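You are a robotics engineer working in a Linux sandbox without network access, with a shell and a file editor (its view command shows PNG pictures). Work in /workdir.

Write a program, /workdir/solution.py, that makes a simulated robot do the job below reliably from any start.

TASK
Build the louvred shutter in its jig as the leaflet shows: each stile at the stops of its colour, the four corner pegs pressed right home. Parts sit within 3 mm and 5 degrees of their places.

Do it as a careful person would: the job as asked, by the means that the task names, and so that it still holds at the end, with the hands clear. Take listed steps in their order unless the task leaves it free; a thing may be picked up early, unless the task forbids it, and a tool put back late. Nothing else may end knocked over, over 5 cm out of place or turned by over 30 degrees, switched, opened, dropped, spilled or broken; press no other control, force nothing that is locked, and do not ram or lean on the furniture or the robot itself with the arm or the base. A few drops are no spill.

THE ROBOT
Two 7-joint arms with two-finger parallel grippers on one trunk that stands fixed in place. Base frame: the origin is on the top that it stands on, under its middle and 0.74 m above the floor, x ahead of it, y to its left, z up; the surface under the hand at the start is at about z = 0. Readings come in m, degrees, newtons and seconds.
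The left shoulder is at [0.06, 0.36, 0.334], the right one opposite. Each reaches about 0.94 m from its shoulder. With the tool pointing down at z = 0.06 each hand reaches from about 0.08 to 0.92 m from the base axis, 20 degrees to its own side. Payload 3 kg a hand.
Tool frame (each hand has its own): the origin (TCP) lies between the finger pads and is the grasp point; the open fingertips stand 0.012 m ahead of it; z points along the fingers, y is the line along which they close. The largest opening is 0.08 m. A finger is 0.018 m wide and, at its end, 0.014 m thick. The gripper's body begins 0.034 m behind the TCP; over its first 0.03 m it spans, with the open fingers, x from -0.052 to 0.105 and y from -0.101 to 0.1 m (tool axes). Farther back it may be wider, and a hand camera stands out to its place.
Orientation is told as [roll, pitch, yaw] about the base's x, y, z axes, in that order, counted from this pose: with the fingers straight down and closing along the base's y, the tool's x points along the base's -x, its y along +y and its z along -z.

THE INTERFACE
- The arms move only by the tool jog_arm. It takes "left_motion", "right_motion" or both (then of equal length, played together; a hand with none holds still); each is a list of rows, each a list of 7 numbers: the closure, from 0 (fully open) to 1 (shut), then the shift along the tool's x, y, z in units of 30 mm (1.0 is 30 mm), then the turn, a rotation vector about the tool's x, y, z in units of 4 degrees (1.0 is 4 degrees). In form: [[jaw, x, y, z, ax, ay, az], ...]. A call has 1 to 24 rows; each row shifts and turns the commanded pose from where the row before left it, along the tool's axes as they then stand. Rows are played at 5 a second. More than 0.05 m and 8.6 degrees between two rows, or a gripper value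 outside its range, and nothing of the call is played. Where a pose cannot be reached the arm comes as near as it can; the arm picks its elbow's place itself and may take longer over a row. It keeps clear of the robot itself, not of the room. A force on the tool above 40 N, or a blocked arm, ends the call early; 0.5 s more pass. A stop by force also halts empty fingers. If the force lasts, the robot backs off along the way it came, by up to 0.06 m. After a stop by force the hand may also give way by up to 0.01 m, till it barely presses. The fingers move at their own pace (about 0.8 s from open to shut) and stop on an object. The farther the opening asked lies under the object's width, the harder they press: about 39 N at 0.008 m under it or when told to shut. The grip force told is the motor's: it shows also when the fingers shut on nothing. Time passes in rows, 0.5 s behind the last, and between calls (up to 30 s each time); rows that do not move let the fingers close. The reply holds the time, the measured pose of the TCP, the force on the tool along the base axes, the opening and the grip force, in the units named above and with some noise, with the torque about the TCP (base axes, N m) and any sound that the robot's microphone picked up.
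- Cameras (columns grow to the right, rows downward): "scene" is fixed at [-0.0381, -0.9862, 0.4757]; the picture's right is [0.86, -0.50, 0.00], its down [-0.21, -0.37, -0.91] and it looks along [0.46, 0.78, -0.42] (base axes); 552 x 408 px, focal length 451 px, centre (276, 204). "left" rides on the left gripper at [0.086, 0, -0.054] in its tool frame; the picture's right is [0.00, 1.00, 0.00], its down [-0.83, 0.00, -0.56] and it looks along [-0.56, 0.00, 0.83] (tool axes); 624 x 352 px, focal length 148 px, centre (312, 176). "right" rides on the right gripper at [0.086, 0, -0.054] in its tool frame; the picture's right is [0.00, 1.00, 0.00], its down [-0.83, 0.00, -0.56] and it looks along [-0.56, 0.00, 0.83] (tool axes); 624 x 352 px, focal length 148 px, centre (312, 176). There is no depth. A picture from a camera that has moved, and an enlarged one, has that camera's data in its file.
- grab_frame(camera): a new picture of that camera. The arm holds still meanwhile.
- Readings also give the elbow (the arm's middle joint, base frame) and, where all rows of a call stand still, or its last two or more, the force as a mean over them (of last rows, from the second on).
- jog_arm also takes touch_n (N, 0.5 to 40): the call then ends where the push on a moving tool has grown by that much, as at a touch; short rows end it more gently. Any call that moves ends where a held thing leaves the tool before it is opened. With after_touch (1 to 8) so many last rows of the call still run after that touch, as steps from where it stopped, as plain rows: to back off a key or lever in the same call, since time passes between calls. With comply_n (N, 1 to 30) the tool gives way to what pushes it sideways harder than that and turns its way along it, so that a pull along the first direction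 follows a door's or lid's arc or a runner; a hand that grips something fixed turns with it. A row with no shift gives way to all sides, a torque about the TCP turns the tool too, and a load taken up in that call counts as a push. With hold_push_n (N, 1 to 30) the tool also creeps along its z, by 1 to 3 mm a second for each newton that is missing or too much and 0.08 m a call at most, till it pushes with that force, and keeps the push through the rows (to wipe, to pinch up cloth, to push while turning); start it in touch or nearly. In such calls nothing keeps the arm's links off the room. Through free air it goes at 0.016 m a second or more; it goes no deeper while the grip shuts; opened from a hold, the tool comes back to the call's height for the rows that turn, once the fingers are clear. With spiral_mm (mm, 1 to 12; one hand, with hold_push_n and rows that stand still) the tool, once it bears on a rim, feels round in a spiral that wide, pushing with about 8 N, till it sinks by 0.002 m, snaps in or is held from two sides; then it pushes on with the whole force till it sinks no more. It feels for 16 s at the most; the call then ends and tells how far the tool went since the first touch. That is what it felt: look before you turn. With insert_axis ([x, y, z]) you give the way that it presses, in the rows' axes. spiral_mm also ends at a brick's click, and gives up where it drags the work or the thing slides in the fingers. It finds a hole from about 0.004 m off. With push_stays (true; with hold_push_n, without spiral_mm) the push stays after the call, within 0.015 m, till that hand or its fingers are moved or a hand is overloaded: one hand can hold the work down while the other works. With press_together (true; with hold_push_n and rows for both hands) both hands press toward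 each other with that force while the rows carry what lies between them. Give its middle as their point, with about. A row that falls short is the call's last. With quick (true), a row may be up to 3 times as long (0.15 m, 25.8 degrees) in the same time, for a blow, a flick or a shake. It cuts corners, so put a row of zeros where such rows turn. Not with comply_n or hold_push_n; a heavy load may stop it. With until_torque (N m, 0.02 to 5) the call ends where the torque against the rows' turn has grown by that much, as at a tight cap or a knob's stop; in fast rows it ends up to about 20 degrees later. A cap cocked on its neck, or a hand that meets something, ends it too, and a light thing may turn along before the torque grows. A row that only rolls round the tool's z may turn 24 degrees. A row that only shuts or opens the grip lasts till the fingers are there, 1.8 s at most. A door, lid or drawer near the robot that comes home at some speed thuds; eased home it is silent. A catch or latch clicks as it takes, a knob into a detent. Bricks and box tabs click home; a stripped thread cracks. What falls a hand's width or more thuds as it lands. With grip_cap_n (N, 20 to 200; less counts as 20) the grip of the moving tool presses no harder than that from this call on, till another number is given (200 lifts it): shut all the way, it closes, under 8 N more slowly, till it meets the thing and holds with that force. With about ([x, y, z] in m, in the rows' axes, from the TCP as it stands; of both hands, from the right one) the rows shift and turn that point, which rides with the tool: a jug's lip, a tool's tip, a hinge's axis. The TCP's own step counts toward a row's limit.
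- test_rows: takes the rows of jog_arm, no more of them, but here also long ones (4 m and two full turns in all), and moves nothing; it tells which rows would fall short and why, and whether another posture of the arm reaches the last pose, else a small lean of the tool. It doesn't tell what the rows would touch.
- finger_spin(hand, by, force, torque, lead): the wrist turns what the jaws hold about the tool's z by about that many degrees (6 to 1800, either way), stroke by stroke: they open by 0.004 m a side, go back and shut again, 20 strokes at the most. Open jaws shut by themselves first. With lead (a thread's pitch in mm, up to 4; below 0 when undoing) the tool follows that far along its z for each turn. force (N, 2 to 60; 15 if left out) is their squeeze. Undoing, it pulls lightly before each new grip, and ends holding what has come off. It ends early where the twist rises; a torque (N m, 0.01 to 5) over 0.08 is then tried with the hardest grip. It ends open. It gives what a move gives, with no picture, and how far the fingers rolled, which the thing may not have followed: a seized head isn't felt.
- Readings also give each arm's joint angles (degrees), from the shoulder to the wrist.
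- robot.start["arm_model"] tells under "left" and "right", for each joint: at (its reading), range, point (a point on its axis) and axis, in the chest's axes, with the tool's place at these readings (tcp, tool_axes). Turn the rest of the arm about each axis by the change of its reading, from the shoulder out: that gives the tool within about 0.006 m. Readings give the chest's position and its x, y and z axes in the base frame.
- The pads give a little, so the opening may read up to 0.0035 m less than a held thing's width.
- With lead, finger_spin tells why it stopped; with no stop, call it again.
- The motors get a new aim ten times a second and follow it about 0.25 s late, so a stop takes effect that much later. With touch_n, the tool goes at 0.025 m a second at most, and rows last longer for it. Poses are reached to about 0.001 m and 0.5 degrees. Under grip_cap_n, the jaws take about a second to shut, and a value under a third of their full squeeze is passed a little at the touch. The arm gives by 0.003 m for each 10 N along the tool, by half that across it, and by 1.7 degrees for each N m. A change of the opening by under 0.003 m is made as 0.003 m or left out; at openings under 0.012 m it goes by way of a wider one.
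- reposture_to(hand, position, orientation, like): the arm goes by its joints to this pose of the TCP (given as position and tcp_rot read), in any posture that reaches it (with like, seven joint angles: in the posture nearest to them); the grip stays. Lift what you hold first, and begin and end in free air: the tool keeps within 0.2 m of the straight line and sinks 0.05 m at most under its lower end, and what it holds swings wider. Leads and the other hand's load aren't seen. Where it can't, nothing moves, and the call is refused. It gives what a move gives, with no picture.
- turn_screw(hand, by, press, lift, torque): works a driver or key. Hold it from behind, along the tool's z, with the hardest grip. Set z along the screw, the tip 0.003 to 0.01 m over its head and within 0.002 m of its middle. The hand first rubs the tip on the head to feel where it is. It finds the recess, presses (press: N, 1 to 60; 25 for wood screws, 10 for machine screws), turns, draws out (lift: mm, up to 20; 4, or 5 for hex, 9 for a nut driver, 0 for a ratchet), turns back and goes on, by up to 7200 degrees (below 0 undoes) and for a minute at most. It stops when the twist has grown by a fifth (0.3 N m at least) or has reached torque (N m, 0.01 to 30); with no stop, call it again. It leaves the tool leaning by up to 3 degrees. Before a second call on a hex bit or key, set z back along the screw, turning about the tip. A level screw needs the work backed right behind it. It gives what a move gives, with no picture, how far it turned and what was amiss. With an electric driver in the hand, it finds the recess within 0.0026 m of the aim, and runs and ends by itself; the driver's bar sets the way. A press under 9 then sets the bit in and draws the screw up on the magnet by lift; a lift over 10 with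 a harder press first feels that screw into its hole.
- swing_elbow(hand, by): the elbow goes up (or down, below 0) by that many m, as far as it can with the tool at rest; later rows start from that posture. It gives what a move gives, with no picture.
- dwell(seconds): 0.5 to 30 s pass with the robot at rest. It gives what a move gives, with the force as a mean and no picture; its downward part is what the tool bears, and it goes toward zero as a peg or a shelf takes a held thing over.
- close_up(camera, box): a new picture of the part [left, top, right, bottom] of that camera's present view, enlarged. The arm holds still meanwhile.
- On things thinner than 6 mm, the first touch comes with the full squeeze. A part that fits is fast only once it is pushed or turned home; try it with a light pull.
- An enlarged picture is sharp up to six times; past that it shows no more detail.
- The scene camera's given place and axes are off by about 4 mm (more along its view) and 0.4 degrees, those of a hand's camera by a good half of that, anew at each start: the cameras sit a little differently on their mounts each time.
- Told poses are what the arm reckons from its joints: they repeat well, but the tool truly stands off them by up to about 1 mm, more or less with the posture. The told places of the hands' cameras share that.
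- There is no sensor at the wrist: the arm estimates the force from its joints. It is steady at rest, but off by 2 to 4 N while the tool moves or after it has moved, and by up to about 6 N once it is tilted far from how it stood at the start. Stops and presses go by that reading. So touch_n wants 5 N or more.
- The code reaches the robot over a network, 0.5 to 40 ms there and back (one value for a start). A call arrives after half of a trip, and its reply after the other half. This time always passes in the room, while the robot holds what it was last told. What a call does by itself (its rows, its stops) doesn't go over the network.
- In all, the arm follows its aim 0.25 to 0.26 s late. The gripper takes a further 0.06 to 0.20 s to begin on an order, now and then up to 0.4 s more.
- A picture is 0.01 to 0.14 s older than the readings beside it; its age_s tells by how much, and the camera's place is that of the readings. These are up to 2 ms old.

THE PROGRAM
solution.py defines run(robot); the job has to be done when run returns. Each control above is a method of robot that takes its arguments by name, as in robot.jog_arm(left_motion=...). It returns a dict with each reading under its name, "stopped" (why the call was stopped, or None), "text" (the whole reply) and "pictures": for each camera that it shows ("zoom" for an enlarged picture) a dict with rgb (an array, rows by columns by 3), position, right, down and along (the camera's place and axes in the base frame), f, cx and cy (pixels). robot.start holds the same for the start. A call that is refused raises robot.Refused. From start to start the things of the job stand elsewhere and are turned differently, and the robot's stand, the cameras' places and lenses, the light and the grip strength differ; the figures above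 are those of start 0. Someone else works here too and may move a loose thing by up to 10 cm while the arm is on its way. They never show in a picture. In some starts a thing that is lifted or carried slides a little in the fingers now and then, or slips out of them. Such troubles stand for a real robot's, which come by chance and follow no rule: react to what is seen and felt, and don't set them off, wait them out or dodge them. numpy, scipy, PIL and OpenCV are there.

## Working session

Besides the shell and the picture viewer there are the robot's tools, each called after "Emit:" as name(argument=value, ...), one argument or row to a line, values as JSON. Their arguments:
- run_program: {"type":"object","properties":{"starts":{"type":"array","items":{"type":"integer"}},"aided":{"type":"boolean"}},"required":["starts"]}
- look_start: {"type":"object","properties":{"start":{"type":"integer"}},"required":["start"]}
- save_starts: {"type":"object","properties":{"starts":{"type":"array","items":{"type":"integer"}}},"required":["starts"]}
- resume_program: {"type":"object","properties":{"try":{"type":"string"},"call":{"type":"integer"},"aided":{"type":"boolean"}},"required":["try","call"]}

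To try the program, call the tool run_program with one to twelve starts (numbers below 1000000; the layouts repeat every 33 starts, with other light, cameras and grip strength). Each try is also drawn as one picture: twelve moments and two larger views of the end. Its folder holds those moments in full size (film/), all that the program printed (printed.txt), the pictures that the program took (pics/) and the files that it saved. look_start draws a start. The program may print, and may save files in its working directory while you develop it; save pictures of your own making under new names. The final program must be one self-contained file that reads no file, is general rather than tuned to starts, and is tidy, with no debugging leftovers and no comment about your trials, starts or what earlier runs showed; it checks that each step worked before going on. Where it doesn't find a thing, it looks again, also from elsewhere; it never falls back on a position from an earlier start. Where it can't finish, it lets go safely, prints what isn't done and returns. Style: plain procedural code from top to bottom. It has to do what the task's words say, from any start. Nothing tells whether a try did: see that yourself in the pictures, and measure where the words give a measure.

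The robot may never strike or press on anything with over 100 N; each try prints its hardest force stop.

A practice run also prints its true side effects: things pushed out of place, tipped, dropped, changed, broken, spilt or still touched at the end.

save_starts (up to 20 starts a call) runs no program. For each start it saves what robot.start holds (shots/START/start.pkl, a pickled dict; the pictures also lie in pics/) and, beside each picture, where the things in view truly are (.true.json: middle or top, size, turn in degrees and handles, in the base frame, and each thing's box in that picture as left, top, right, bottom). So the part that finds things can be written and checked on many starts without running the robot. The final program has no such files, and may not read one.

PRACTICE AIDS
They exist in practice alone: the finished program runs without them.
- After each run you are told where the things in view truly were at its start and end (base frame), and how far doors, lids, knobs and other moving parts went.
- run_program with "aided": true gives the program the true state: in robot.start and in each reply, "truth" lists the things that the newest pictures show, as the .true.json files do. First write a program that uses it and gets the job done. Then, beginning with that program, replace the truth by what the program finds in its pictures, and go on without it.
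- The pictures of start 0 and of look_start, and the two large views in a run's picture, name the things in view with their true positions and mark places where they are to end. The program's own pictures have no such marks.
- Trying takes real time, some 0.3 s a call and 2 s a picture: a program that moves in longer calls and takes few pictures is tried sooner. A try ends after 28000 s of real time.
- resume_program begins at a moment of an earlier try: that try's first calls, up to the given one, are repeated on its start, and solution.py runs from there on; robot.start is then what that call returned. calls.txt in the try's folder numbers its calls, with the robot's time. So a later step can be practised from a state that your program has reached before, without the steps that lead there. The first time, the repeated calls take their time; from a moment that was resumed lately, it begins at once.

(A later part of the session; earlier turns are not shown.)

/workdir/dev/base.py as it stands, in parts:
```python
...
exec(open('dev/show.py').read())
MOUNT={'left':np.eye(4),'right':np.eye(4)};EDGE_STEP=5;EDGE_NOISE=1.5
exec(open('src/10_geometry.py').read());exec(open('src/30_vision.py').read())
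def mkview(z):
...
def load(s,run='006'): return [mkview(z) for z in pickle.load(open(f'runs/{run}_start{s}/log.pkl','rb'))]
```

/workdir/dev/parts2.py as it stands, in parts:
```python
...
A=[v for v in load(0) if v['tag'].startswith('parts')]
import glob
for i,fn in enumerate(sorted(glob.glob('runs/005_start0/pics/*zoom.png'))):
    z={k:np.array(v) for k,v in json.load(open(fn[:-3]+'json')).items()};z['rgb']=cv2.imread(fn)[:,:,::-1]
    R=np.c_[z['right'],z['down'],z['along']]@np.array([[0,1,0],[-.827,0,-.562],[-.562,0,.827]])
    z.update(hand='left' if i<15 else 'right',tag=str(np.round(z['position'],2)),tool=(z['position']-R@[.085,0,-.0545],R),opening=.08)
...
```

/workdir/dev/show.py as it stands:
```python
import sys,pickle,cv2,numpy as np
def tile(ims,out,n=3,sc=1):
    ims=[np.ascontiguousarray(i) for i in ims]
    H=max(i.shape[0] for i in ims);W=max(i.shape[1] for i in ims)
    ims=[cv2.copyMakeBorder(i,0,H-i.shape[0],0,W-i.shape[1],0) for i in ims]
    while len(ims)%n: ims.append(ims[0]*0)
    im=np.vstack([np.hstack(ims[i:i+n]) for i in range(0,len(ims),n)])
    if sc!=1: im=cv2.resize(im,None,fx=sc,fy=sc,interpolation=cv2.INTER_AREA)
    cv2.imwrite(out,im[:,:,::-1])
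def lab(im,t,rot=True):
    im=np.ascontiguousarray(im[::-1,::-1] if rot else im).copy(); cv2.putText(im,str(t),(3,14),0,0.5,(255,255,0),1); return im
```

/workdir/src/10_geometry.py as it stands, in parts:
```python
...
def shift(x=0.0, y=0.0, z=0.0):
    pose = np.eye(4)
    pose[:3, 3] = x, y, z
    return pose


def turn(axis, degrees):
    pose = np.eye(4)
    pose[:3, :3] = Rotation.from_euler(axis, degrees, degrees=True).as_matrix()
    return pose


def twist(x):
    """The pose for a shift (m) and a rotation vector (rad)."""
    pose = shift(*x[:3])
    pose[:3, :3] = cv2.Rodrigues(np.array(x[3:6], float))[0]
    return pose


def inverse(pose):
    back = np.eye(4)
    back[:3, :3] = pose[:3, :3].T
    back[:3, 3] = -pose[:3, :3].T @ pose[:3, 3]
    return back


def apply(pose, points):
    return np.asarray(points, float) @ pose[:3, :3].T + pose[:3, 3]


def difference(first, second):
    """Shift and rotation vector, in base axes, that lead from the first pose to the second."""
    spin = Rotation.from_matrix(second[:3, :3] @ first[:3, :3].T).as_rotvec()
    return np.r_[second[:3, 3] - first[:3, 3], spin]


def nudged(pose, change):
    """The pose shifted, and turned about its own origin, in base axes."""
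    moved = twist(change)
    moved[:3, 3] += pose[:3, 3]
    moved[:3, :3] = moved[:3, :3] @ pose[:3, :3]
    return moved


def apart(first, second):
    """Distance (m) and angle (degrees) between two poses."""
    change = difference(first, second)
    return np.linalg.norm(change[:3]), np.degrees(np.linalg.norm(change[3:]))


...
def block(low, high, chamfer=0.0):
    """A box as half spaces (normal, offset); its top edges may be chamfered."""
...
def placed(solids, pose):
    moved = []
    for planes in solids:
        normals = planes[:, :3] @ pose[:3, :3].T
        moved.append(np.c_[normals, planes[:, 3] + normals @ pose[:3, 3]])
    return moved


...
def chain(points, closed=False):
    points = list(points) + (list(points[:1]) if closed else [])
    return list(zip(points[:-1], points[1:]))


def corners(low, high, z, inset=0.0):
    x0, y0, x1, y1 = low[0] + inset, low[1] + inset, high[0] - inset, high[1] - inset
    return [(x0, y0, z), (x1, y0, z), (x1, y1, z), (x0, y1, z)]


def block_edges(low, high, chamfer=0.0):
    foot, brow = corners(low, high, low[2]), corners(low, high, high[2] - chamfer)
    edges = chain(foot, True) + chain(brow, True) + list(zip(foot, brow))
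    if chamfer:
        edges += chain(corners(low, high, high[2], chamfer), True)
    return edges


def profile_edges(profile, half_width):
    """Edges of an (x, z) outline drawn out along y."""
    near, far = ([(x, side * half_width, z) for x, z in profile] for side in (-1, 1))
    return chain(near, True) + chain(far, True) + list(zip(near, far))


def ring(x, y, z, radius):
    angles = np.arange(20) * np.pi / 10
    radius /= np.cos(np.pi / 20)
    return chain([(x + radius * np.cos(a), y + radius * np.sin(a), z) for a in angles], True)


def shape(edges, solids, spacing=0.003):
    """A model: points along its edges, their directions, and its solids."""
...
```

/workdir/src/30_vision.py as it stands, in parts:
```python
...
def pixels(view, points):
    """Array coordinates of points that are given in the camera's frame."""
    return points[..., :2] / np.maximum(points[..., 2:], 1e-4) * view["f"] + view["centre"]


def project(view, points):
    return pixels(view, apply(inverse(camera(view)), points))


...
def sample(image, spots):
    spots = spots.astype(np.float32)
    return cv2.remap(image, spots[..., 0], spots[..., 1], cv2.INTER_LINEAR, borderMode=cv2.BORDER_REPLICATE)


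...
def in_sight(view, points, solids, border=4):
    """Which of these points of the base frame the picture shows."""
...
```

View /workdir/v/a.png

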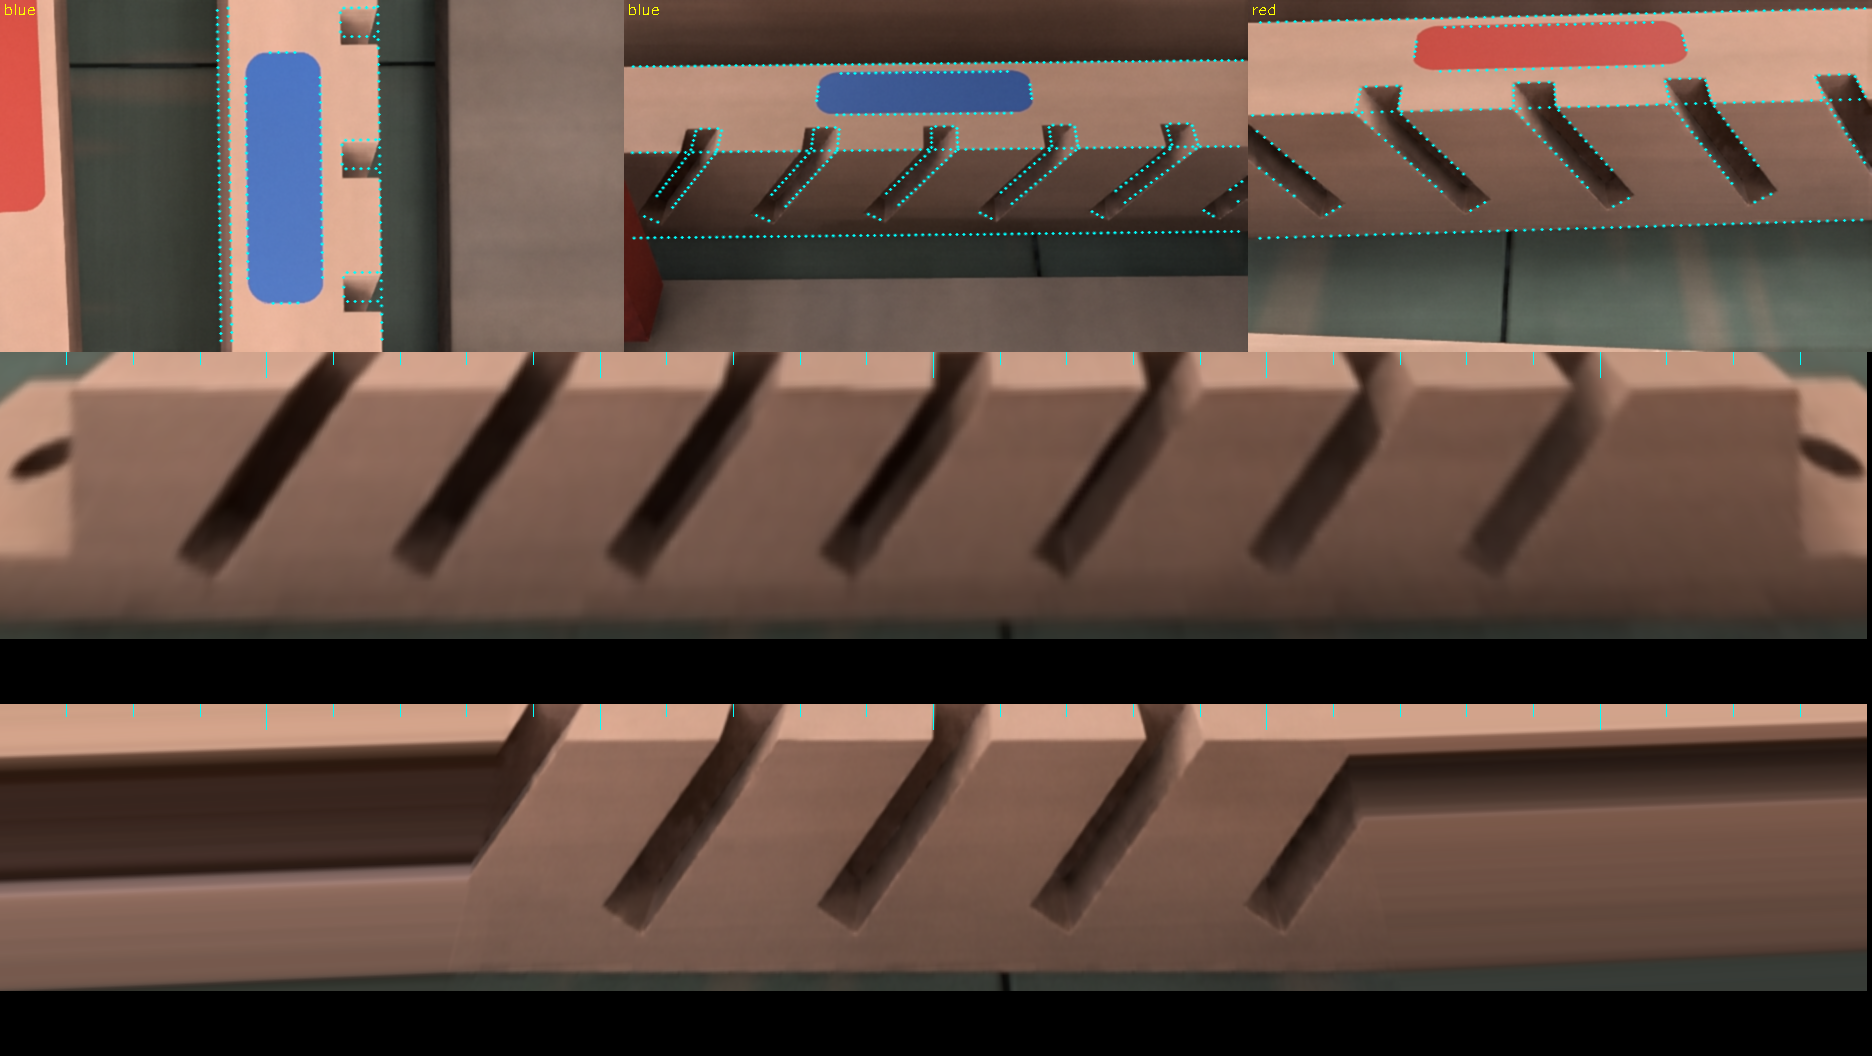

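```bash
cd /workdir; cat > dev/kin.py <<'E'
exec(open('dev/base.py').read())
from scipy.optimize import least_squares
AM=pickle.load(open('shots/0/start.pkl','rb'))['arm_model']
def fk(h,q):
    m=AM[h];T=np.eye(4);pts=[]
    for a,p,d in zip(m['axis'],m['point'],np.radians(np.array(q)-m['at'])):
        pts.append(apply(T,p));T=T@shift(*p)@twist(np.r_[0,0,0,np.array(a)*d])@shift(*(-np.array(p)))
    E=np.eye(4);E[:3,:3]=np.array(m['tool_axes']).T;E[:3,3]=m['tcp']
    return shift(0,0,.334)@T@E,np.array(pts)+[0,0,.334]
DOWN=np.diag([-1.,1,-1,1])
if __name__=='__main__':
  for pitch in (0,12):
    print('pitch',pitch)
    for z in (0.02,0.04,0.07,0.10,0.13):
        o=[]
        for r in (0.21,0.23,0.25,0.27,0.29):
            G=shift(0.06+r,-0.36,z)@turn('y',pitch)@DOWN
            f=lambda q:np.r_[difference(fk('right',q)[0],G)*1000,(fk('right',q)[1][3][1]+.36)*2]
            s=least_squares(f,[-20,-10,5,170,30,25,0],bounds=([-164,-99,-164,6,-164,-33,-209],[164,99,164,171.5,164,179,119]),max_nfev=60)
            e=fk('right',s.x)[1][3]
            o.append('r%.2f ey%4.0f q5%4.0f q6%3.0f'%(r,(e[1]+.36)*1000,s.x[4],s.x[5]))
        print(z,' | '.join(o))
E
export OMP_NUM_THREADS=1 OPENBLAS_NUM_THREADS=1; python3 dev/kin.py
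cat > src/40_motion.py <<'E'
# ---------------------------------------------------------------- moving and looking

def note(reply):
    NOW.update({name: value for name, value in reply.items() if name != "pictures"})
    return reply


def tool_pose(hand):
    return shift(*NOW[hand + "_position"]) @ turn("xyz", NOW[hand + "_tcp_rot"]) @ DOWN


def pointing(place, yaw=0.0, pitch=0.0):
    return shift(*place) @ turn("z", yaw) @ turn("y", pitch) @ DOWN


def eased(count):
    """Shares of a way that starts and ends gently, with no step over 1 / count."""
    if count <= 1:
        return [1.0]
    steps = np.r_[0.3, 0.7, np.ones(max(0, int(np.ceil(count)) - 2)), 0.7, 0.3]
    return np.cumsum(steps) / steps.sum()


def straight(start, end, step):
    distance, angle = apart(start, end)
    change = difference(start, end)
    return [nudged(start, change * share) for share in eased(max(distance / step, angle / min(7.0, 600 * step)))]


def play(robot, hand, poses, **options):
    """Take the tool through these poses, one to a row. Gives why it was stopped, or None."""
    for first in range(0, len(poses), 24):
        rows = []
        for pose in poses[first:first + 24]:
            step = inverse(AIM[hand]) @ pose
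            spin = Rotation.from_matrix(step[:3, :3]).as_rotvec(degrees=True)
            rows.append(np.r_[1 - JAWS[hand] / WIDE, step[:3, 3] / 0.03, spin / 4].tolist())
            AIM[hand] = pose
        reply = note(robot.jog_arm(**{hand + "_motion": rows}, **options))
        if reply["stopped"]:
            AIM[hand] = tool_pose(hand)
            return reply["stopped"]
    return None


def move(robot, hand, goal, step=0.03, **options):
    return play(robot, hand, straight(AIM[hand], goal, step) + [goal] * 2, **options)


def settle(robot, hand, goal, tries=4):
    """Trim away what the arm falls short of the goal in free air."""
    move(robot, hand, goal, 0.01)
    for _ in range(tries):
        distance, angle = apart(tool_pose(hand), goal)
        if distance < 0.00025 and angle < 0.13 or distance > 0.005:
            break
        AIM[hand] = nudged(goal, 0.8 * difference(goal, tool_pose(hand)))
        move(robot, hand, goal)
    return apart(tool_pose(hand), goal)[0] < 0.002


def set_jaws(robot, hand, opening):
    JAWS[hand] = opening
    play(robot, hand, [AIM[hand]] * 4)
    return NOW[hand + "_opening"]


def picture(robot, hand, points=None, most=6.0):
    """A picture from this hand, enlarged so that it just holds the given points of the base frame."""
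    box = [0, 0, 624, 352]
    if points is not None:
        local = apply(inverse(tool_pose(hand) @ LENS[hand]["mount"] @ MOUNT[hand]), np.atleast_2d(points))
        spots = pixels(LENS[hand], local).clip(0, (624, 352))
        low, high = spots.min(0) - 3, spots.max(0) + 3
        half = np.array([312, 176]) * np.clip(((high - low) / (624, 352)).max(), 1 / most, 1)
        middle = ((low + high) / 2).clip(half, (624, 352) - half)
        box = np.round(np.r_[middle - half, middle + half]).astype(int).tolist()
    shot = note(robot.close_up(camera=hand, box=box))["pictures"]["zoom"]
    return as_view(hand, shot)


def as_view(hand, shot):
    told = shift(*shot["position"])
    told[:3, :3] = Rotation.from_matrix(np.c_[shot["right"], shot["down"], shot["along"]]).as_matrix()
    return dict(hand=hand, told=told, f=shot["f"], centre=np.array([shot["cx"], shot["cy"]]) - 0.5,
                image=cv2.GaussianBlur(np.float32(shot["rgb"]), (0, 0), 0.7),
                tool=tool_pose(hand), opening=NOW[hand + "_opening"])


def wake(robot):
    note(robot.start)
    for hand in ("left", "right"):
        view = as_view(hand, robot.grab_frame(camera=hand)["pictures"][hand])
        LENS[hand] = dict(f=view["f"], centre=view["centre"], mount=inverse(view["tool"]) @ view["told"])
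        AIM[hand], JAWS[hand], MOUNT[hand] = tool_pose(hand), WIDE, np.eye(4)


E
cat > src/00_head.py <<'E'
import cv2
import numpy as np
from scipy.spatial.transform import Rotation

DOWN = np.diag([-1.0, 1.0, -1.0, 1.0])
WIDE = 0.08
EDGE_STEP = 5.0
EDGE_NOISE = 1.5
NOW, AIM, JAWS, LENS, MOUNT = {}, {}, {}, {}, {}


E
cat src/00_head.py src/10* src/30* src/40* > solution.py; cat >> solution.py <<'E'
import pickle
F=open('out.txt','w')
def P(*a): print(*a,file=F,flush=True)
np.set_printoptions(precision=2,suppress=True,linewidth=170)
def err(h,G): return difference(G,tool_pose(h))*np.r_[[1000]*3,[57.3]*3]
def run(robot):
    wake(robot);V=[]
    L,R='left','right'
    move(robot,L,pointing((0.45,0.1,0.33),0,0))
    move(robot,L,pointing((0.42,0.1,0.25),0,0))
    move(robot,R,pointing((0.42,-0.22,0.29),90,-56))
    V.append(picture(robot,R,[0.42,0.1,0.35],2.2))
    P(robot.close_up(camera=R,box=[0,0,100,100]).keys())
    move(robot,L,pointing((0.42,0.1,0.25),-90,0))
    V.append(picture(robot,R,[0.42,0.1,0.35],2.2))
    V.append(picture(robot,R,[0.42,0.1,0.29],5))
    move(robot,L,pointing((0.42,0.1,0.25),0,0))
    V.append(picture(robot,R,[0.39,0.1,0.29],5))
    move(robot,L,pointing((0.42,0.4,0.3),0,0))
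    move(robot,R,pointing((0.62,-0.38,0.2),90,-20))
    V.append(picture(robot,R,[0.64,-0.15,0.13],2))
    for G in [pointing((0.4,-0.1,0.15),0,0),pointing((0.335,0.1,0.12),0,0),shift(0.335,0.0,0.12)@turn('x',22)@DOWN]:
        move(robot,R,G);P('move',err(R,G))
        for i in range(5):
            AIM[R]=nudged(G,0.8*difference(G,tool_pose(R)));move(robot,R,G);P('  ',err(R,G),NOW['right_force'])
    for d in [0.0002]*4+[-0.0002]*4:
        G=shift(0,d,0)@G;move(robot,R,G);P('step',err(R,G))
    set_jaws(robot,R,0);P(NOW['right_opening'],NOW['right_grasp_force'])
    G=pointing((0.335,0.0,0.04));move(robot,R,G);settle(robot,R,G)
    P(move(robot,R,shift(0,0,-0.02)@G,0.002,touch_n=6));P(NOW['text'])
    move(robot,R,G);P(err(R,G))
    set_jaws(robot,R,0.024);P(NOW['right_opening'])
    move(robot,R,pointing((0.335,0.0,0.12)))
    for p,pt in [((0.36,-0.35,0.12),0),((0.30,-0.35,0.07),0),((0.29,-0.349,0.058),0),((0.29,-0.417,0.06),0),((0.29,-0.315,0.06),0),((0.29,-0.315,0.06),12),((0.34,-0.2,0.11),12),((0.335,0.0,0.12),0)]:
        G=pointing(p,0,pt);P(move(robot,R,G,0.015),err(R,G),NOW['right_joint angles'],NOW['right_elbow'],NOW['time_s'])
    pickle.dump(V,open('log.pkl','wb'))
E
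```

```text
pitch 0
0.02 r0.21 ey-124 q5  73 q6-33 | r0.23 ey  85 q5 -70 q6-26 | r0.25 ey  22 q5 -59 q6-14 | r0.27 ey  -0 q5  42 q6 -9 | r0.29 ey   1 q5   4 q6 -6
0.04 r0.21 ey -42 q5-111 q6 -2 | r0.23 ey  17 q5 -83 q6-12 | r0.25 ey  28 q5  72 q6 -3 | r0.27 ey -28 q5 -54 q6 -2 | r0.29 ey -16 q5 -28 q6 -1
0.07 r0.21 ey  58 q5-113 q6-19 | r0.23 ey-195 q5 -90 q6 30 | r0.25 ey-243 q5 -90 q6 44 | r0.27 ey-117 q5 -69 q6 18 | r0.29 ey -59 q5 -45 q6 10
0.1 r0.21 ey 278 q5  90 q6 57 | r0.23 ey 293 q5  90 q6 64 | r0.25 ey 299 q5  90 q6 69 | r0.27 ey 271 q5  84 q6 57 | r0.29 ey 116 q5  55 q6 24
0.13 r0.21 ey 312 q5  90 q6 97 | r0.23 ey 313 q5  90 q6 95 | r0.25 ey 314 q5  90 q6 93 | r0.27 ey 314 q5  90 q6 92 | r0.29 ey 163 q5  57 q6 37
pitch 12
0.02 r0.21 ey-116 q5 -69 q6 18 | r0.23 ey -66 q5 -47 q6 12 | r0.25 ey  -5 q5  -3 q6  9 | r0.27 ey   0 q5  -0 q6 12 | r0.29 ey  -4 q5  -2 q6 14
0.04 r0.21 ey-277 q5 -88 q6 58 | r0.23 ey-121 q5 -58 q6 23 | r0.25 ey -52 q5 -30 q6 16 | r0.27 ey  -0 q5  -0 q6 16 | r0.29 ey  -0 q5  -0 q6 18
0.07 r0.21 ey-313 q5 -90 q6 85 | r0.23 ey 225 q5  71 q6 48 | r0.25 ey 110 q5  44 q6 29 | r0.27 ey   0 q5   0 q6 23 | r0.29 ey  -0 q5  -0 q6 24
0.1 r0.21 ey 307 q5  89 q6106 | r0.23 ey 296 q5  77 q6 76 | r0.25 ey 159 q5  50 q6 42 | r0.27 ey   8 q5   3 q6 30 | r0.29 ey   0 q5   0 q6 31
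0.13 r0.21 ey 310 q5  81 q6107 | r0.23 ey 305 q5  73 q6 86 | r0.25 ey 183 q5  49 q6 52 | r0.27 ey  -0 q5  -0 q6 38 | r0.29 ey   0 q5  -0 q6 38
```

Emit:
run_program(
  starts=[0],
)

```text
start 0: the program ran to its end; ended at 96 s after 61 calls; force stops 0; side effects: none; picture: runs/007_start0/film.png
truly, at the start (base frame, m): front shutter stile middle [0.34, 0.339, 0.018], turned 2.0 degrees; cover strip middle [0.372, 0.414, 0.005], turned -3.0 degrees; shutter rail middle [0.575, -0.397, 0.023], turned 51.0 degrees; back shutter stile middle [0.318, 0.262, 0.018], turned 0.0 degrees; cover strip middle [0.403, 0.502, 0.005], turned 5.0 degrees; shutter rail middle [0.251, -0.56, 0.023], turned 94.0 degrees; louvre slat middle [0.29, -0.213, 0.023], turned -90.0 degrees; louvre slat middle [0.29, -0.247, 0.023], turned -90.0 degrees; louvre slat middle [0.29, -0.281, 0.023], turned -90.0 degrees; louvre slat middle [0.29, -0.315, 0.023], turned -90.0 degrees; louvre slat middle [0.29, -0.349, 0.023], turned -90.0 degrees; louvre slat middle [0.29, -0.383, 0.023], turned -90.0 degrees; louvre slat middle [0.29, -0.417, 0.023], turned -90.0 degrees; corner peg middle [0.267, -0.485, 0.034], turned -90.0 degrees; corner peg middle [0.309, -0.485, 0.034], turned -90.0 degrees; corner peg middle [0.351, -0.485, 0.034], turned -90.0 degrees
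truly, at the end (base frame, m): front shutter stile middle [0.34, 0.339, 0.018], turned 2.0 degrees; cover strip middle [0.372, 0.414, 0.005], turned -3.0 degrees; shutter rail middle [0.575, -0.397, 0.023], turned 51.0 degrees; back shutter stile middle [0.318, 0.262, 0.018], turned 0.0 degrees; cover strip middle [0.403, 0.502, 0.005], turned 5.0 degrees; shutter rail middle [0.251, -0.56, 0.023], turned 94.0 degrees; louvre slat middle [0.29, -0.213, 0.023], turned -90.0 degrees; louvre slat middle [0.29, -0.247, 0.023], turned -90.0 degrees; louvre slat middle [0.29, -0.281, 0.023], turned -90.0 degrees; louvre slat middle [0.29, -0.315, 0.023], turned -90.0 degrees; louvre slat middle [0.29, -0.349, 0.023], turned -90.0 degrees; louvre slat middle [0.29, -0.383, 0.023], turned -90.0 degrees; louvre slat middle [0.29, -0.417, 0.023], turned -90.0 degrees; corner peg middle [0.267, -0.485, 0.034], turned -90.0 degrees; corner peg middle [0.309, -0.485, 0.034], turned -90.0 degrees; corner peg middle [0.351, -0.485, 0.034], turned -90.0 degrees
```

```bash
cd /workdir; grep -v '^left\|^chest' runs/007_start0/out.txt; python3 -c "
exec(open('dev/base.py').read())
V=pickle.load(open('runs/007_start0/log.pkl','rb'))
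def rect(v,xr,zr,y,res):
    xs,zs=np.meshgrid(np.arange(*xr,res),np.arange(zr[1],zr[0],-res))
    im=sample(v['image'],project(v,np.stack([xs,xs*0+y,zs],-1))).clip(0,255).astype(np.uint8)
    st=int(round(0.02/res));o=im.copy();o[::st]=(0,255,255);o[:,::st]=(0,255,255)
    return cv2.addWeighted(im,.6,o,.4,0)
tile([rect(V[0],(.28,.54),(.23,.49),.1,.0004),rect(V[1],(.30,.54),(.23,.49),.1,.0004),rect(V[4],(.52,.80),(0,.28),-.14,.0005)],'v/a.png',3)
"
```

```text
dict_keys(['stopped', 'text', '3.52 times; it has an f, cx and cy of its own', 'pictures'])
move [-0.2 -0.8 -0.1  0.  -0.1  0. ]
   [ 0.4  0.2 -0.3  0.  -0.1  0.1] [-0.3, 0.0, 0.0]
   [ 0.5  0.2 -0.3  0.  -0.1  0. ] [-0.2, 0.0, 0.0]
   [ 0.2 -0.1  0.6  0.2  0.4 -0. ] [-0.4, 0.8, -0.6]
   [ 0.2 -0.1  0.6  0.  -0.1  0.1] [0.0, 0.4, -0.5]
   [-0.9  0.4 -0.3 -0.1 -0.1  0.1] [0.2, 0.3, -1.0]
move [-0.3 -0.1 -0.8 -0.1  0.  -0.1]
   [-0.3 -0.1 -0.9 -0.1  0.  -0.1] [1.3, 1.5, -0.2]
   [ 0.1  0.8  0.3 -0.1  0.  -0.1] [0.6, 1.3, -0.6]
   [ 0.7 -0.7  0.  -0.1  0.  -0.1] [0.4, 1.8, -0.1]
   [-0.3 -0.1  0.1 -0.1  0.  -0.1] [0.2, 2.1, 0.3]
   [-0.1  0.4  0.   0.2 -0.1  0.2] [-0.7, 0.8, -1.0]
move [ 0.2  0.4 -0.2  0.4 -0.1  0.1]
   [ 0.2  0.5 -0.2 -0.   0.2  0.1] [0.3, 0.4, -0.8]
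   [-0.2 -0.4 -0.5 -0.   0.2  0.1] [0.9, 1.3, -1.2]
   [ 0.2  0.1  0.  -0.3 -0.2  0.1] [1.4, 0.6, 0.4]
   [ 0.2  0.  -0.1  0.4  0.   0.1] [0.9, 0.4, 0.5]
   [ 0.3  0.1 -0.1 -0.   0.2  0.1] [0.5, -0.4, 0.8]
step [ 0.3 -0.1 -0.1 -0.   0.2  0.1]
step [ 0.3 -0.3 -0.1 -0.   0.2  0.1]
step [ 0.3 -0.5 -0.1 -0.   0.2  0.1]
step [ 0.3 -0.7 -0.1 -0.   0.2  0.1]
step [ 0.3 -0.5 -0.1 -0.   0.2  0.1]
step [ 0.3 -0.3 -0.1 -0.   0.2  0.1]
step [ 0.3 -0.1 -0.1 -0.   0.2  0.1]
step [ 0.3  0.1 -0.1 -0.   0.2  0.1]
0.0 30.4
stopped in row 9 (right hand): the force on the tool changed by as much as was asked; the commanded pose now lies on the row's line, as far along as the tool got
time_s: 70.0
right_position: [0.3343, -0.0004, 0.03]
right_tcp_rot: [0.1, 0.0, 0.1]
right_force: [0.4, 0.1, 0.3]
right_wrist_torque: [-0.15, 0.06, -0.06]
right_opening: 0.0
right_grasp_force: 31.2
right_joint angles: [64.9, 23.4, -9.2, 144.0, 16.1, 13.3, 40.6]
right_elbow: [0.1571, -0.184, 0.5919]
right joints allow a turn about the tool's z of: [110.0, -310.0]
stopped in row 9 (right hand): the force on the tool changed by as much as was asked; the commanded pose now lies on the row's line, as far along as the tool got
[ 0.7  0.3  0.  -0.3  0.2 -0.4]
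0.024
None [-1.2 -0.3  1.6 -0.3  0.  -0.3] [33.7, -17.2, -41.2, 172.9, -30.7, 23.1, 22.7] [0.062, -0.424, 0.6539] 81.3
None [39.3  0.4 35.4 -0.3  0.  -0.3] [50.5, -21.3, -65.3, 173.7, -53.2, 24.7, 37.5] [0.0651, -0.471, 0.641] 82.6
None [49.4 -0.6 47.5 -0.3  0.  -0.3] [50.5, -21.3, -65.3, 173.7, -53.1, 24.7, 37.4] [0.0651, -0.471, 0.641] 83.6
None [49.4 67.4 45.5 -0.3  0.  -0.3] [50.5, -21.3, -65.3, 173.7, -53.1, 24.7, 37.4] [0.0651, -0.471, 0.641] 84.3
None [49.4 66.9 45.  -0.3  0.  -0.3] [69.3, -14.5, -59.3, 171.5, -39.3, 20.4, 48.6] [0.1131, -0.4212, 0.65] 87.0
None [49.3  67.5  45.3  -0.2  -0.1  -0.26] [82.3, -15.2, -69.3, 165.8, -20.9, 33.3, 34.2] [0.1291, -0.4249, 0.6469] 88.7
None [50.3  67.7  44.1  -0.2   0.   -0.16] [104.7, -4.7, -72.7, 148.9, 2.7, 42.8, 30.6] [0.1369, -0.341, 0.6511] 92.0
None [50.8 67.7 43.5  0.   0.  -0.3] [108.7, 22.9, -56.0, 128.3, 28.8, 42.2, 33.0] [0.072, -0.1808, 0.607] 96.1
```

View /workdir/v/a.png

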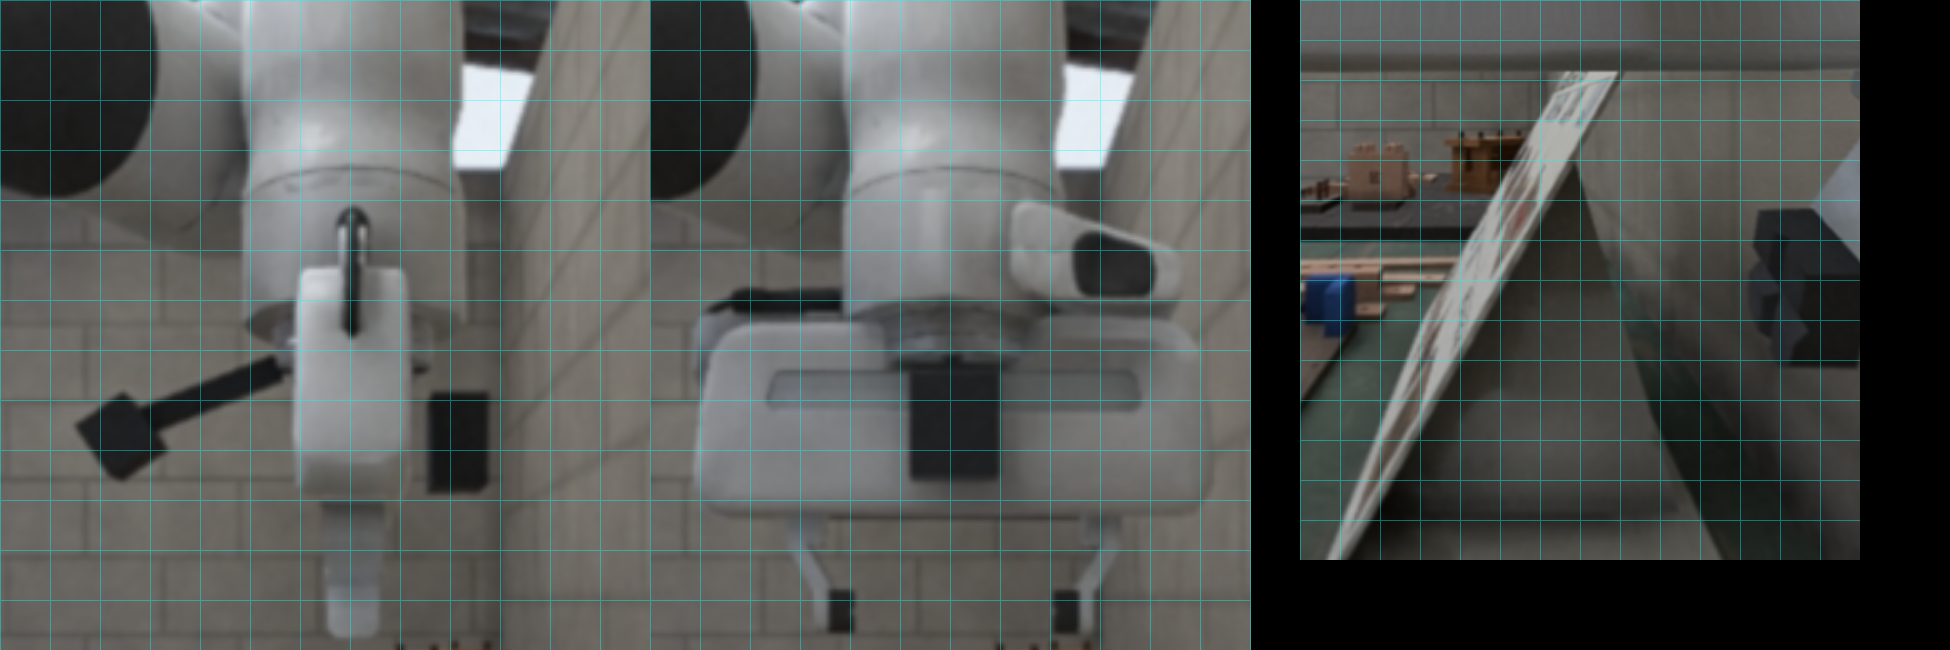

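```bash
cd /workdir
cat > src/20_models.py <<'E'
# ---------------------------------------------------------------- the kit
# Every part has its origin under its middle, x along its length and z up.
# A probe is (colour, weight, z, x0, x1, y0, y1): a patch that should show that colour, or should not.

def outline_probes(colour, z, half_length, half_width):
    sides = [(colour, -0.2, z, -half_length, half_length, y - 0.003, y + 0.003)
             for y in (-half_width - 0.005, half_width + 0.005)]
    ends = [(colour, weight, z, side * x - 0.006, side * x + 0.006, -half_width, half_width)
            for side in (-1, 1) for x, weight in ((half_length + 0.007, -0.12), (half_length - 0.007, 0.12))]
    return [(colour, 1.0, z, -half_length, half_length, -half_width, half_width)] + sides + ends


def stile_model(colour, side):
    """The grooves are cut into the face toward side * y."""
    profile = [(0.17, 0), (0.17, 0.01), (0.1295, 0.01), (0.1295, 0.035)]
    edges = profile_edges(profile + [(-x, z) for x, z in profile[::-1]], 0.018)
    edges += ring(0.15, 0, 0.01, 0.00425) + ring(-0.15, 0, 0.01, 0.00425)
    slope = -np.array([np.sin(np.radians(GROOVE_SLANT)), 0, np.cos(np.radians(GROOVE_SLANT))])
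    for x in GROOVE_MOUTHS:
        mouth = np.array([(x - 0.0043, side * 0.018, 0.035), (x - 0.0043, side * 0.009, 0.035),
                          (x + 0.0043, side * 0.009, 0.035), (x + 0.0043, side * 0.018, 0.035)])
        edges += chain([mouth[0] + 0.028 * slope, *mouth, mouth[3] + 0.033 * slope])
    edges += [((-0.025, side * y, 0.035), (0.025, side * y, 0.035)) for y in (-0.014, 0.004)]
    edges += [((x, -side * 0.01, 0.035), (x, 0, 0.035)) for x in (-0.03, 0.03)]
    solids = [block((-0.17, -0.018, 0), (0.17, 0.018, 0.01)), block((-0.1295, -0.018, 0), (0.1295, 0.018, 0.035))]
    probes = [(colour, 1.0, 0.035, -0.029, 0.029, -side * 0.005 - 0.008, -side * 0.005 + 0.008),
              ("wood", 0.3, 0.035, -0.03, 0.03, side * 0.01 - 0.005, side * 0.01 + 0.005)]
    probes += [("wood", 0.5, 0.035, x - 0.047, x + 0.047, -0.017, 0.017) for x in (-0.08, 0.08)]
    return dict(shape(edges, solids), probes=probes, size=(0.34, 0.036, 0.035), period=360, turns=[np.eye(4)])


def rail_model():
    profile = [(0.0785, 0), (0.0785, 0.01), (0.115, 0.01), (0.115, 0.035), (0.0785, 0.035), (0.0785, 0.045)]
    edges = profile_edges(profile + [(-x, z) for x, z in profile[::-1]], 0.02)
    edges += ring(0.097, 0, 0.035, 0.00455) + ring(-0.097, 0, 0.035, 0.00455)
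    solids = [block((-0.115, -0.02, 0.01), (0.115, 0.02, 0.035)), block((-0.0785, -0.02, 0), (0.0785, 0.02, 0.045))]
    return dict(shape(edges, solids), probes=outline_probes("wood", 0.04, 0.115, 0.02),
                size=(0.23, 0.04, 0.045), period=180, turns=[np.eye(4), turn("z", 180)])


def strip_model():
    low, high = (-0.17, -0.018, 0), (0.17, 0.018, 0.01)
    edges = block_edges(low, high) + ring(0.15, 0, 0.01, 0.00455) + ring(-0.15, 0, 0.01, 0.00455)
    return dict(shape(edges, [block(low, high)]), probes=outline_probes("wood", 0.01, 0.17, 0.018),
                size=(0.34, 0.036, 0.01), period=180, turns=[np.eye(4), turn("z", 180)])


def slat_model():
    low, high = (-0.087, -0.003, 0), (0.087, 0.003, 0.03)
    edges = block_edges((-0.087, -0.003, 0.0014), (0.087, 0.003, 0.0286))
    edges += chain(corners(low, high, 0.03, 0.001), True)
    return dict(shape(edges, [block(low, high, 0.0014)], 0.002), probes=outline_probes("pale", 0.03, 0.087, 0.003),
                size=(0.174, 0.006, 0.03), period=180, turns=[np.eye(4), turn("z", 180)])


def peg_model(eye=None):
    """With the eye's place in the peg's frame, the model has the outline that is seen from there."""
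    edges = ring(0, 0, 0.06, 0.004)
    if eye is not None:
        bearing, half = np.arctan2(eye[1], eye[0]), np.arccos(0.004 / max(np.hypot(*eye[:2]), 0.005))
        edges += [((0.004 * np.cos(a), 0.004 * np.sin(a), 0.004), (0.004 * np.cos(a), 0.004 * np.sin(a), 0.059))
                  for a in (bearing - half, bearing + half)]
    solid = np.vstack([placed([block((-0.0039, -0.0039, 0.002), (0.0039, 0.0039, 0.06))], turn("z", a))[0]
                       for a in (0, 30, 60)])
    probes = [("peg", 1.0, z, -0.002, 0.002, -0.002, 0.002) for z in (0.028, 0.038, 0.048, 0.059)]
    return dict(shape(edges, [solid], 0.0015), probes=probes, size=(0.008, 0.008, 0.06), period=1,
                turns=[turn("z", a) for a in range(0, 360, 30)], outline=peg_model)


def jig_model():
    """Its x leads from the red stops to the blue ones."""
    low, high = (-0.1346, -0.1896, 0), (0.1346, 0.1896, PLATE)
    edges = chain(corners(low, high, PLATE), True) + chain(corners((-0.0772, -0.1258), (0.0772, 0.1258), 0.017), True)
    solids, probes = [block(low, high), block((-0.0785, -0.127, 0), (0.0785, 0.127, 0.017), 0.0013)], []
    for mirror in ((1, 1, 1), (1, -1, 1), (-1, 1, 1), (-1, -1, 1)):
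        for wall in ((0.085, 0.1705, PLATE), (0.133, 0.1881, STOPS)), ((0.1155, 0.13, PLATE), (0.133, 0.1705, STOPS)):
            low, high = np.sort(np.multiply(wall, mirror), axis=0)
            edges += block_edges(low, high - (0, 0, 0.0042)) + chain(corners(low, high, STOPS, 0.003), True)
            solids.append(block(low, high, 0.0042))
            probes.append(("blue" if mirror[0] > 0 else "red", 1.0, STOPS, low[0], high[0], low[1], high[1]))
    return dict(shape(edges, solids, 0.004), probes=probes, period=360)


def leaflet_model():
    """Its origin is the middle of the board's foot; the board leans back along x."""
    lean = turn("y", 28)
    edges = chain(apply(lean, [(0, -0.21, 0), (0, 0.21, 0), (0, 0.21, 0.297), (0, -0.21, 0.297)]), True)
    face = placed([np.array([[-1.0, 0, 0, 0]])], lean)[0]
    solids = [np.vstack([block((0, -0.21, 0), (0.195, 0.21, 0.266)), face])]
    probes = [("white", 2.0, 0.0, 0.002, 0.014, -0.2, 0.2), ("white", -2.0, 0.0, -0.014, -0.002, -0.2, 0.2)]
    for x, _, z in apply(lean, [(0, 0, up) for up in (0.02, 0.08, 0.14)]):
        probes += [("white", weight, z, x - 0.004, x + 0.004, side * y - 0.008, side * y + 0.008)
                   for side in (-1, 1) for y, weight in ((0.2, 0.5), (0.22, -0.5))]
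        probes.append(("white", 1.0, z, x - 0.01, x + 0.01, -0.2, 0.2))
    return dict(shape(edges, solids, 0.006), probes=probes, period=360)


MODELS = {"blue stile": stile_model("blue", -1), "red stile": stile_model("red", 1), "rail": rail_model(),
          "cover strip": strip_model(), "slat": slat_model(), "peg": peg_model(),
          "jig": jig_model(), "leaflet": leaflet_model()}


E
cat > src/00_head.py <<'E'
import cv2
import numpy as np
from scipy.spatial.transform import Rotation

DOWN = np.diag([-1.0, 1.0, -1.0, 1.0])
WIDE = 0.08
EDGE_STEP = 5.0
EDGE_NOISE = 1.5
PLATE, STOPS = 0.012, 0.059
GROOVE_SLANT = 35.0
GROOVE_LENGTH = 0.0328
GROOVE_MOUTHS = 0.0041 + 0.032 * np.arange(-3, 4)
NOW, AIM, JAWS, LENS, MOUNT = {}, {}, {}, {}, {}


E
python3 - <<'E'
s=open('/workdir/dev/base.py').read()
s=s.replace("""MOUNT={'left':np.eye(4),'right':np.eye(4)};EDGE_STEP=5;EDGE_NOISE=1.5
exec(open('src/10_geometry.py').read());exec(open('src/30_vision.py').read())""","""import glob
for _f in sorted(glob.glob('src/*.py')): exec(compile(open(_f).read(),_f,'exec'))
MOUNT.update(left=np.eye(4),right=np.eye(4))
def six(T): return np.r_[T[:3,3]*1000,Rotation.from_matrix(T[:3,:3]).as_euler('xyz',degrees=True)]""")
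open('/workdir/dev/base.py','w').write("import os;os.environ['OPENBLAS_NUM_THREADS']='1'\n"+s)
E
cat > dev/col.py <<'E'
exec(open('dev/base.py').read())
def st(c): c=np.atleast_2d(c).astype(float);s=c.sum(1);return np.c_[(c[:,0]-c[:,1])/s*100,(c[:,1]-c[:,2])/s*100,s/3]
def at(v,P,solids=()):
    P=np.array(P,float);P=P[in_sight(v,P,list(solids))]
    return np.median(st(sample(v['image'],project(v,P)[None])[0]),0) if len(P) else np.full(3,np.nan)
R={k:[] for k in ('wood','table','slat','hand','wood-table')}
for s in range(33):
    d=pickle.load(open(f'shots/{s}/start.pkl','rb'));note(d)
    for h in ('left','right'):
        v=as_view(h,d['pictures'][h]);T=json.load(open(f'shots/{s}/pics/000_{h}.true.json'))['things']
        P=[apply(shift(*t['centre'][:2],t['foot_top_z'][1])@turn('z',t['yaw']+(90 if 'rail' in t['name'] else 0)),[(x,0,0) for x in np.linspace(-.07,.07,9)]) for t in T if 'rail' in t['name'] or 'cover' in t['name']]
        w=at(v,np.vstack(P));t=at(v,[(x,y,0) for x in np.arange(.45,.75,.01) for y in np.r_[np.arange(-.6,-.25,.01),np.arange(.35,.6,.01)]])
        R['wood'].append(w);R['table'].append(t);R['wood-table'].append(np.r_[(w-t)[:2],w[2]/t[2]]);R['hand'].append(np.median(st(v['image'][315:345,200:420].reshape(-1,3)),0))
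for k in R:
    if R[k]: print(k,np.nanpercentile(R[k],[0,10,50,90,100],axis=0).T.round(1).tolist())
M=pickle.load(open('dev/mounts.pkl','rb'))
for s in (0,1,16):
    MOUNT.update(M[s]);V=load(s)
    for i in (35,55,91):
        v=V[i];print(s,i,*[f'{k} {at(v,P).round(0)}' for k,P in dict(table=[(.16,y,0) for y in np.arange(-.25,.25,.01)],plate=[(.24,y,.012) for y in np.arange(-.05,.1,.01)],slat=[(x,-.281,.038) for x in np.arange(.22,.36,.01)],peg=[(.267+.042*k,-.485,z) for k in range(4) for z in (.04,.05,.064)],red=[(.211,.18,.059),(.211,-.12,.059)],blue=[(.43,.209,.059),(.43,-.149,.059)],leaf=[(.6,y,.04) for y in np.arange(-.1,.2,.01)]).items()])
E
python3 dev/col.py
```

```text
wood [[0.4, 8.7, 10.3, 11.4, 12.9], [1.0, 5.3, 6.3, 7.1, 7.7], [100.7, 116.3, 131.6, 151.3, 169.2]]
table [[-6.0, -4.1, -2.9, -1.6, 0.3], [2.8, 3.7, 4.4, 5.5, 6.2], [60.3, 73.5, 80.5, 91.8, 101.2]]
hand [[-2.8, -0.6, 0.4, 1.4, 2.4], [-2.5, -1.2, -0.6, 0.3, 1.5], [110.2, 137.1, 153.0, 175.3, 204.8]]
wood-table [[2.4, 12.3, 13.2, 13.9, 14.5], [-2.2, 1.5, 1.8, 2.2, 2.4], [1.3, 1.5, 1.6, 1.8, 2.5]]
0 35 table [ -3.   3. 113.] plate [  5.   3. 111.] slat [  4.   5. 161.] peg [nan nan nan] red [ 34.   3. 126.] blue [-11. -20. 119.] leaf [nan nan nan]
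0 55 table [ -4.   3. 102.] plate [ 4.  3. 99.] slat [  3.   4. 183.] peg [nan nan nan] red [ 34.   3. 113.] blue [nan nan nan] leaf [nan nan nan]
0 91 table [-4.  3. 96.] plate [ 4.  3. 91.] slat [  3.   5. 163.] peg [17.  6. 53.] red [37.  4. 98.] blue [-13. -22.  98.] leaf [nan nan nan]
1 35 table [ -3.   4. 111.] plate [  6.   4. 111.] slat [  6.   7. 125.] peg [nan nan nan] red [ 34.   4. 127.] blue [-11. -19. 114.] leaf [nan nan nan]
1 55 table [ -5.   3. 102.] plate [ 4.  3. 97.] slat [  3.   5. 169.] peg [nan nan nan] red [ 34.   3. 112.] blue [nan nan nan] leaf [nan nan nan]
1 91 table [ -5.   3. 107.] plate [  4.   3. 104.] slat [  3.   5. 188.] peg [17.  6. 57.] red [ 35.   3. 111.] blue [-12. -21. 109.] leaf [nan nan nan]
16 35 table [ -3.   4. 102.] plate [  6.   4. 101.] slat [  5.   6. 161.] peg [nan nan nan] red [ 35.   4. 114.] blue [-11. -19. 103.] leaf [nan nan nan]
16 55 table [-3.  4. 95.] plate [ 6.  3. 90.] slat [  4.   5. 163.] peg [nan nan nan] red [ 36.   4. 106.] blue [nan nan nan] leaf [nan nan nan]
16 91 table [-3.  4. 92.] plate [ 6.  3. 90.] slat [  4.   4. 176.] peg [19.  6. 54.] red [39.  4. 98.] blue [-12. -21.  95.] leaf [nan nan nan]
```

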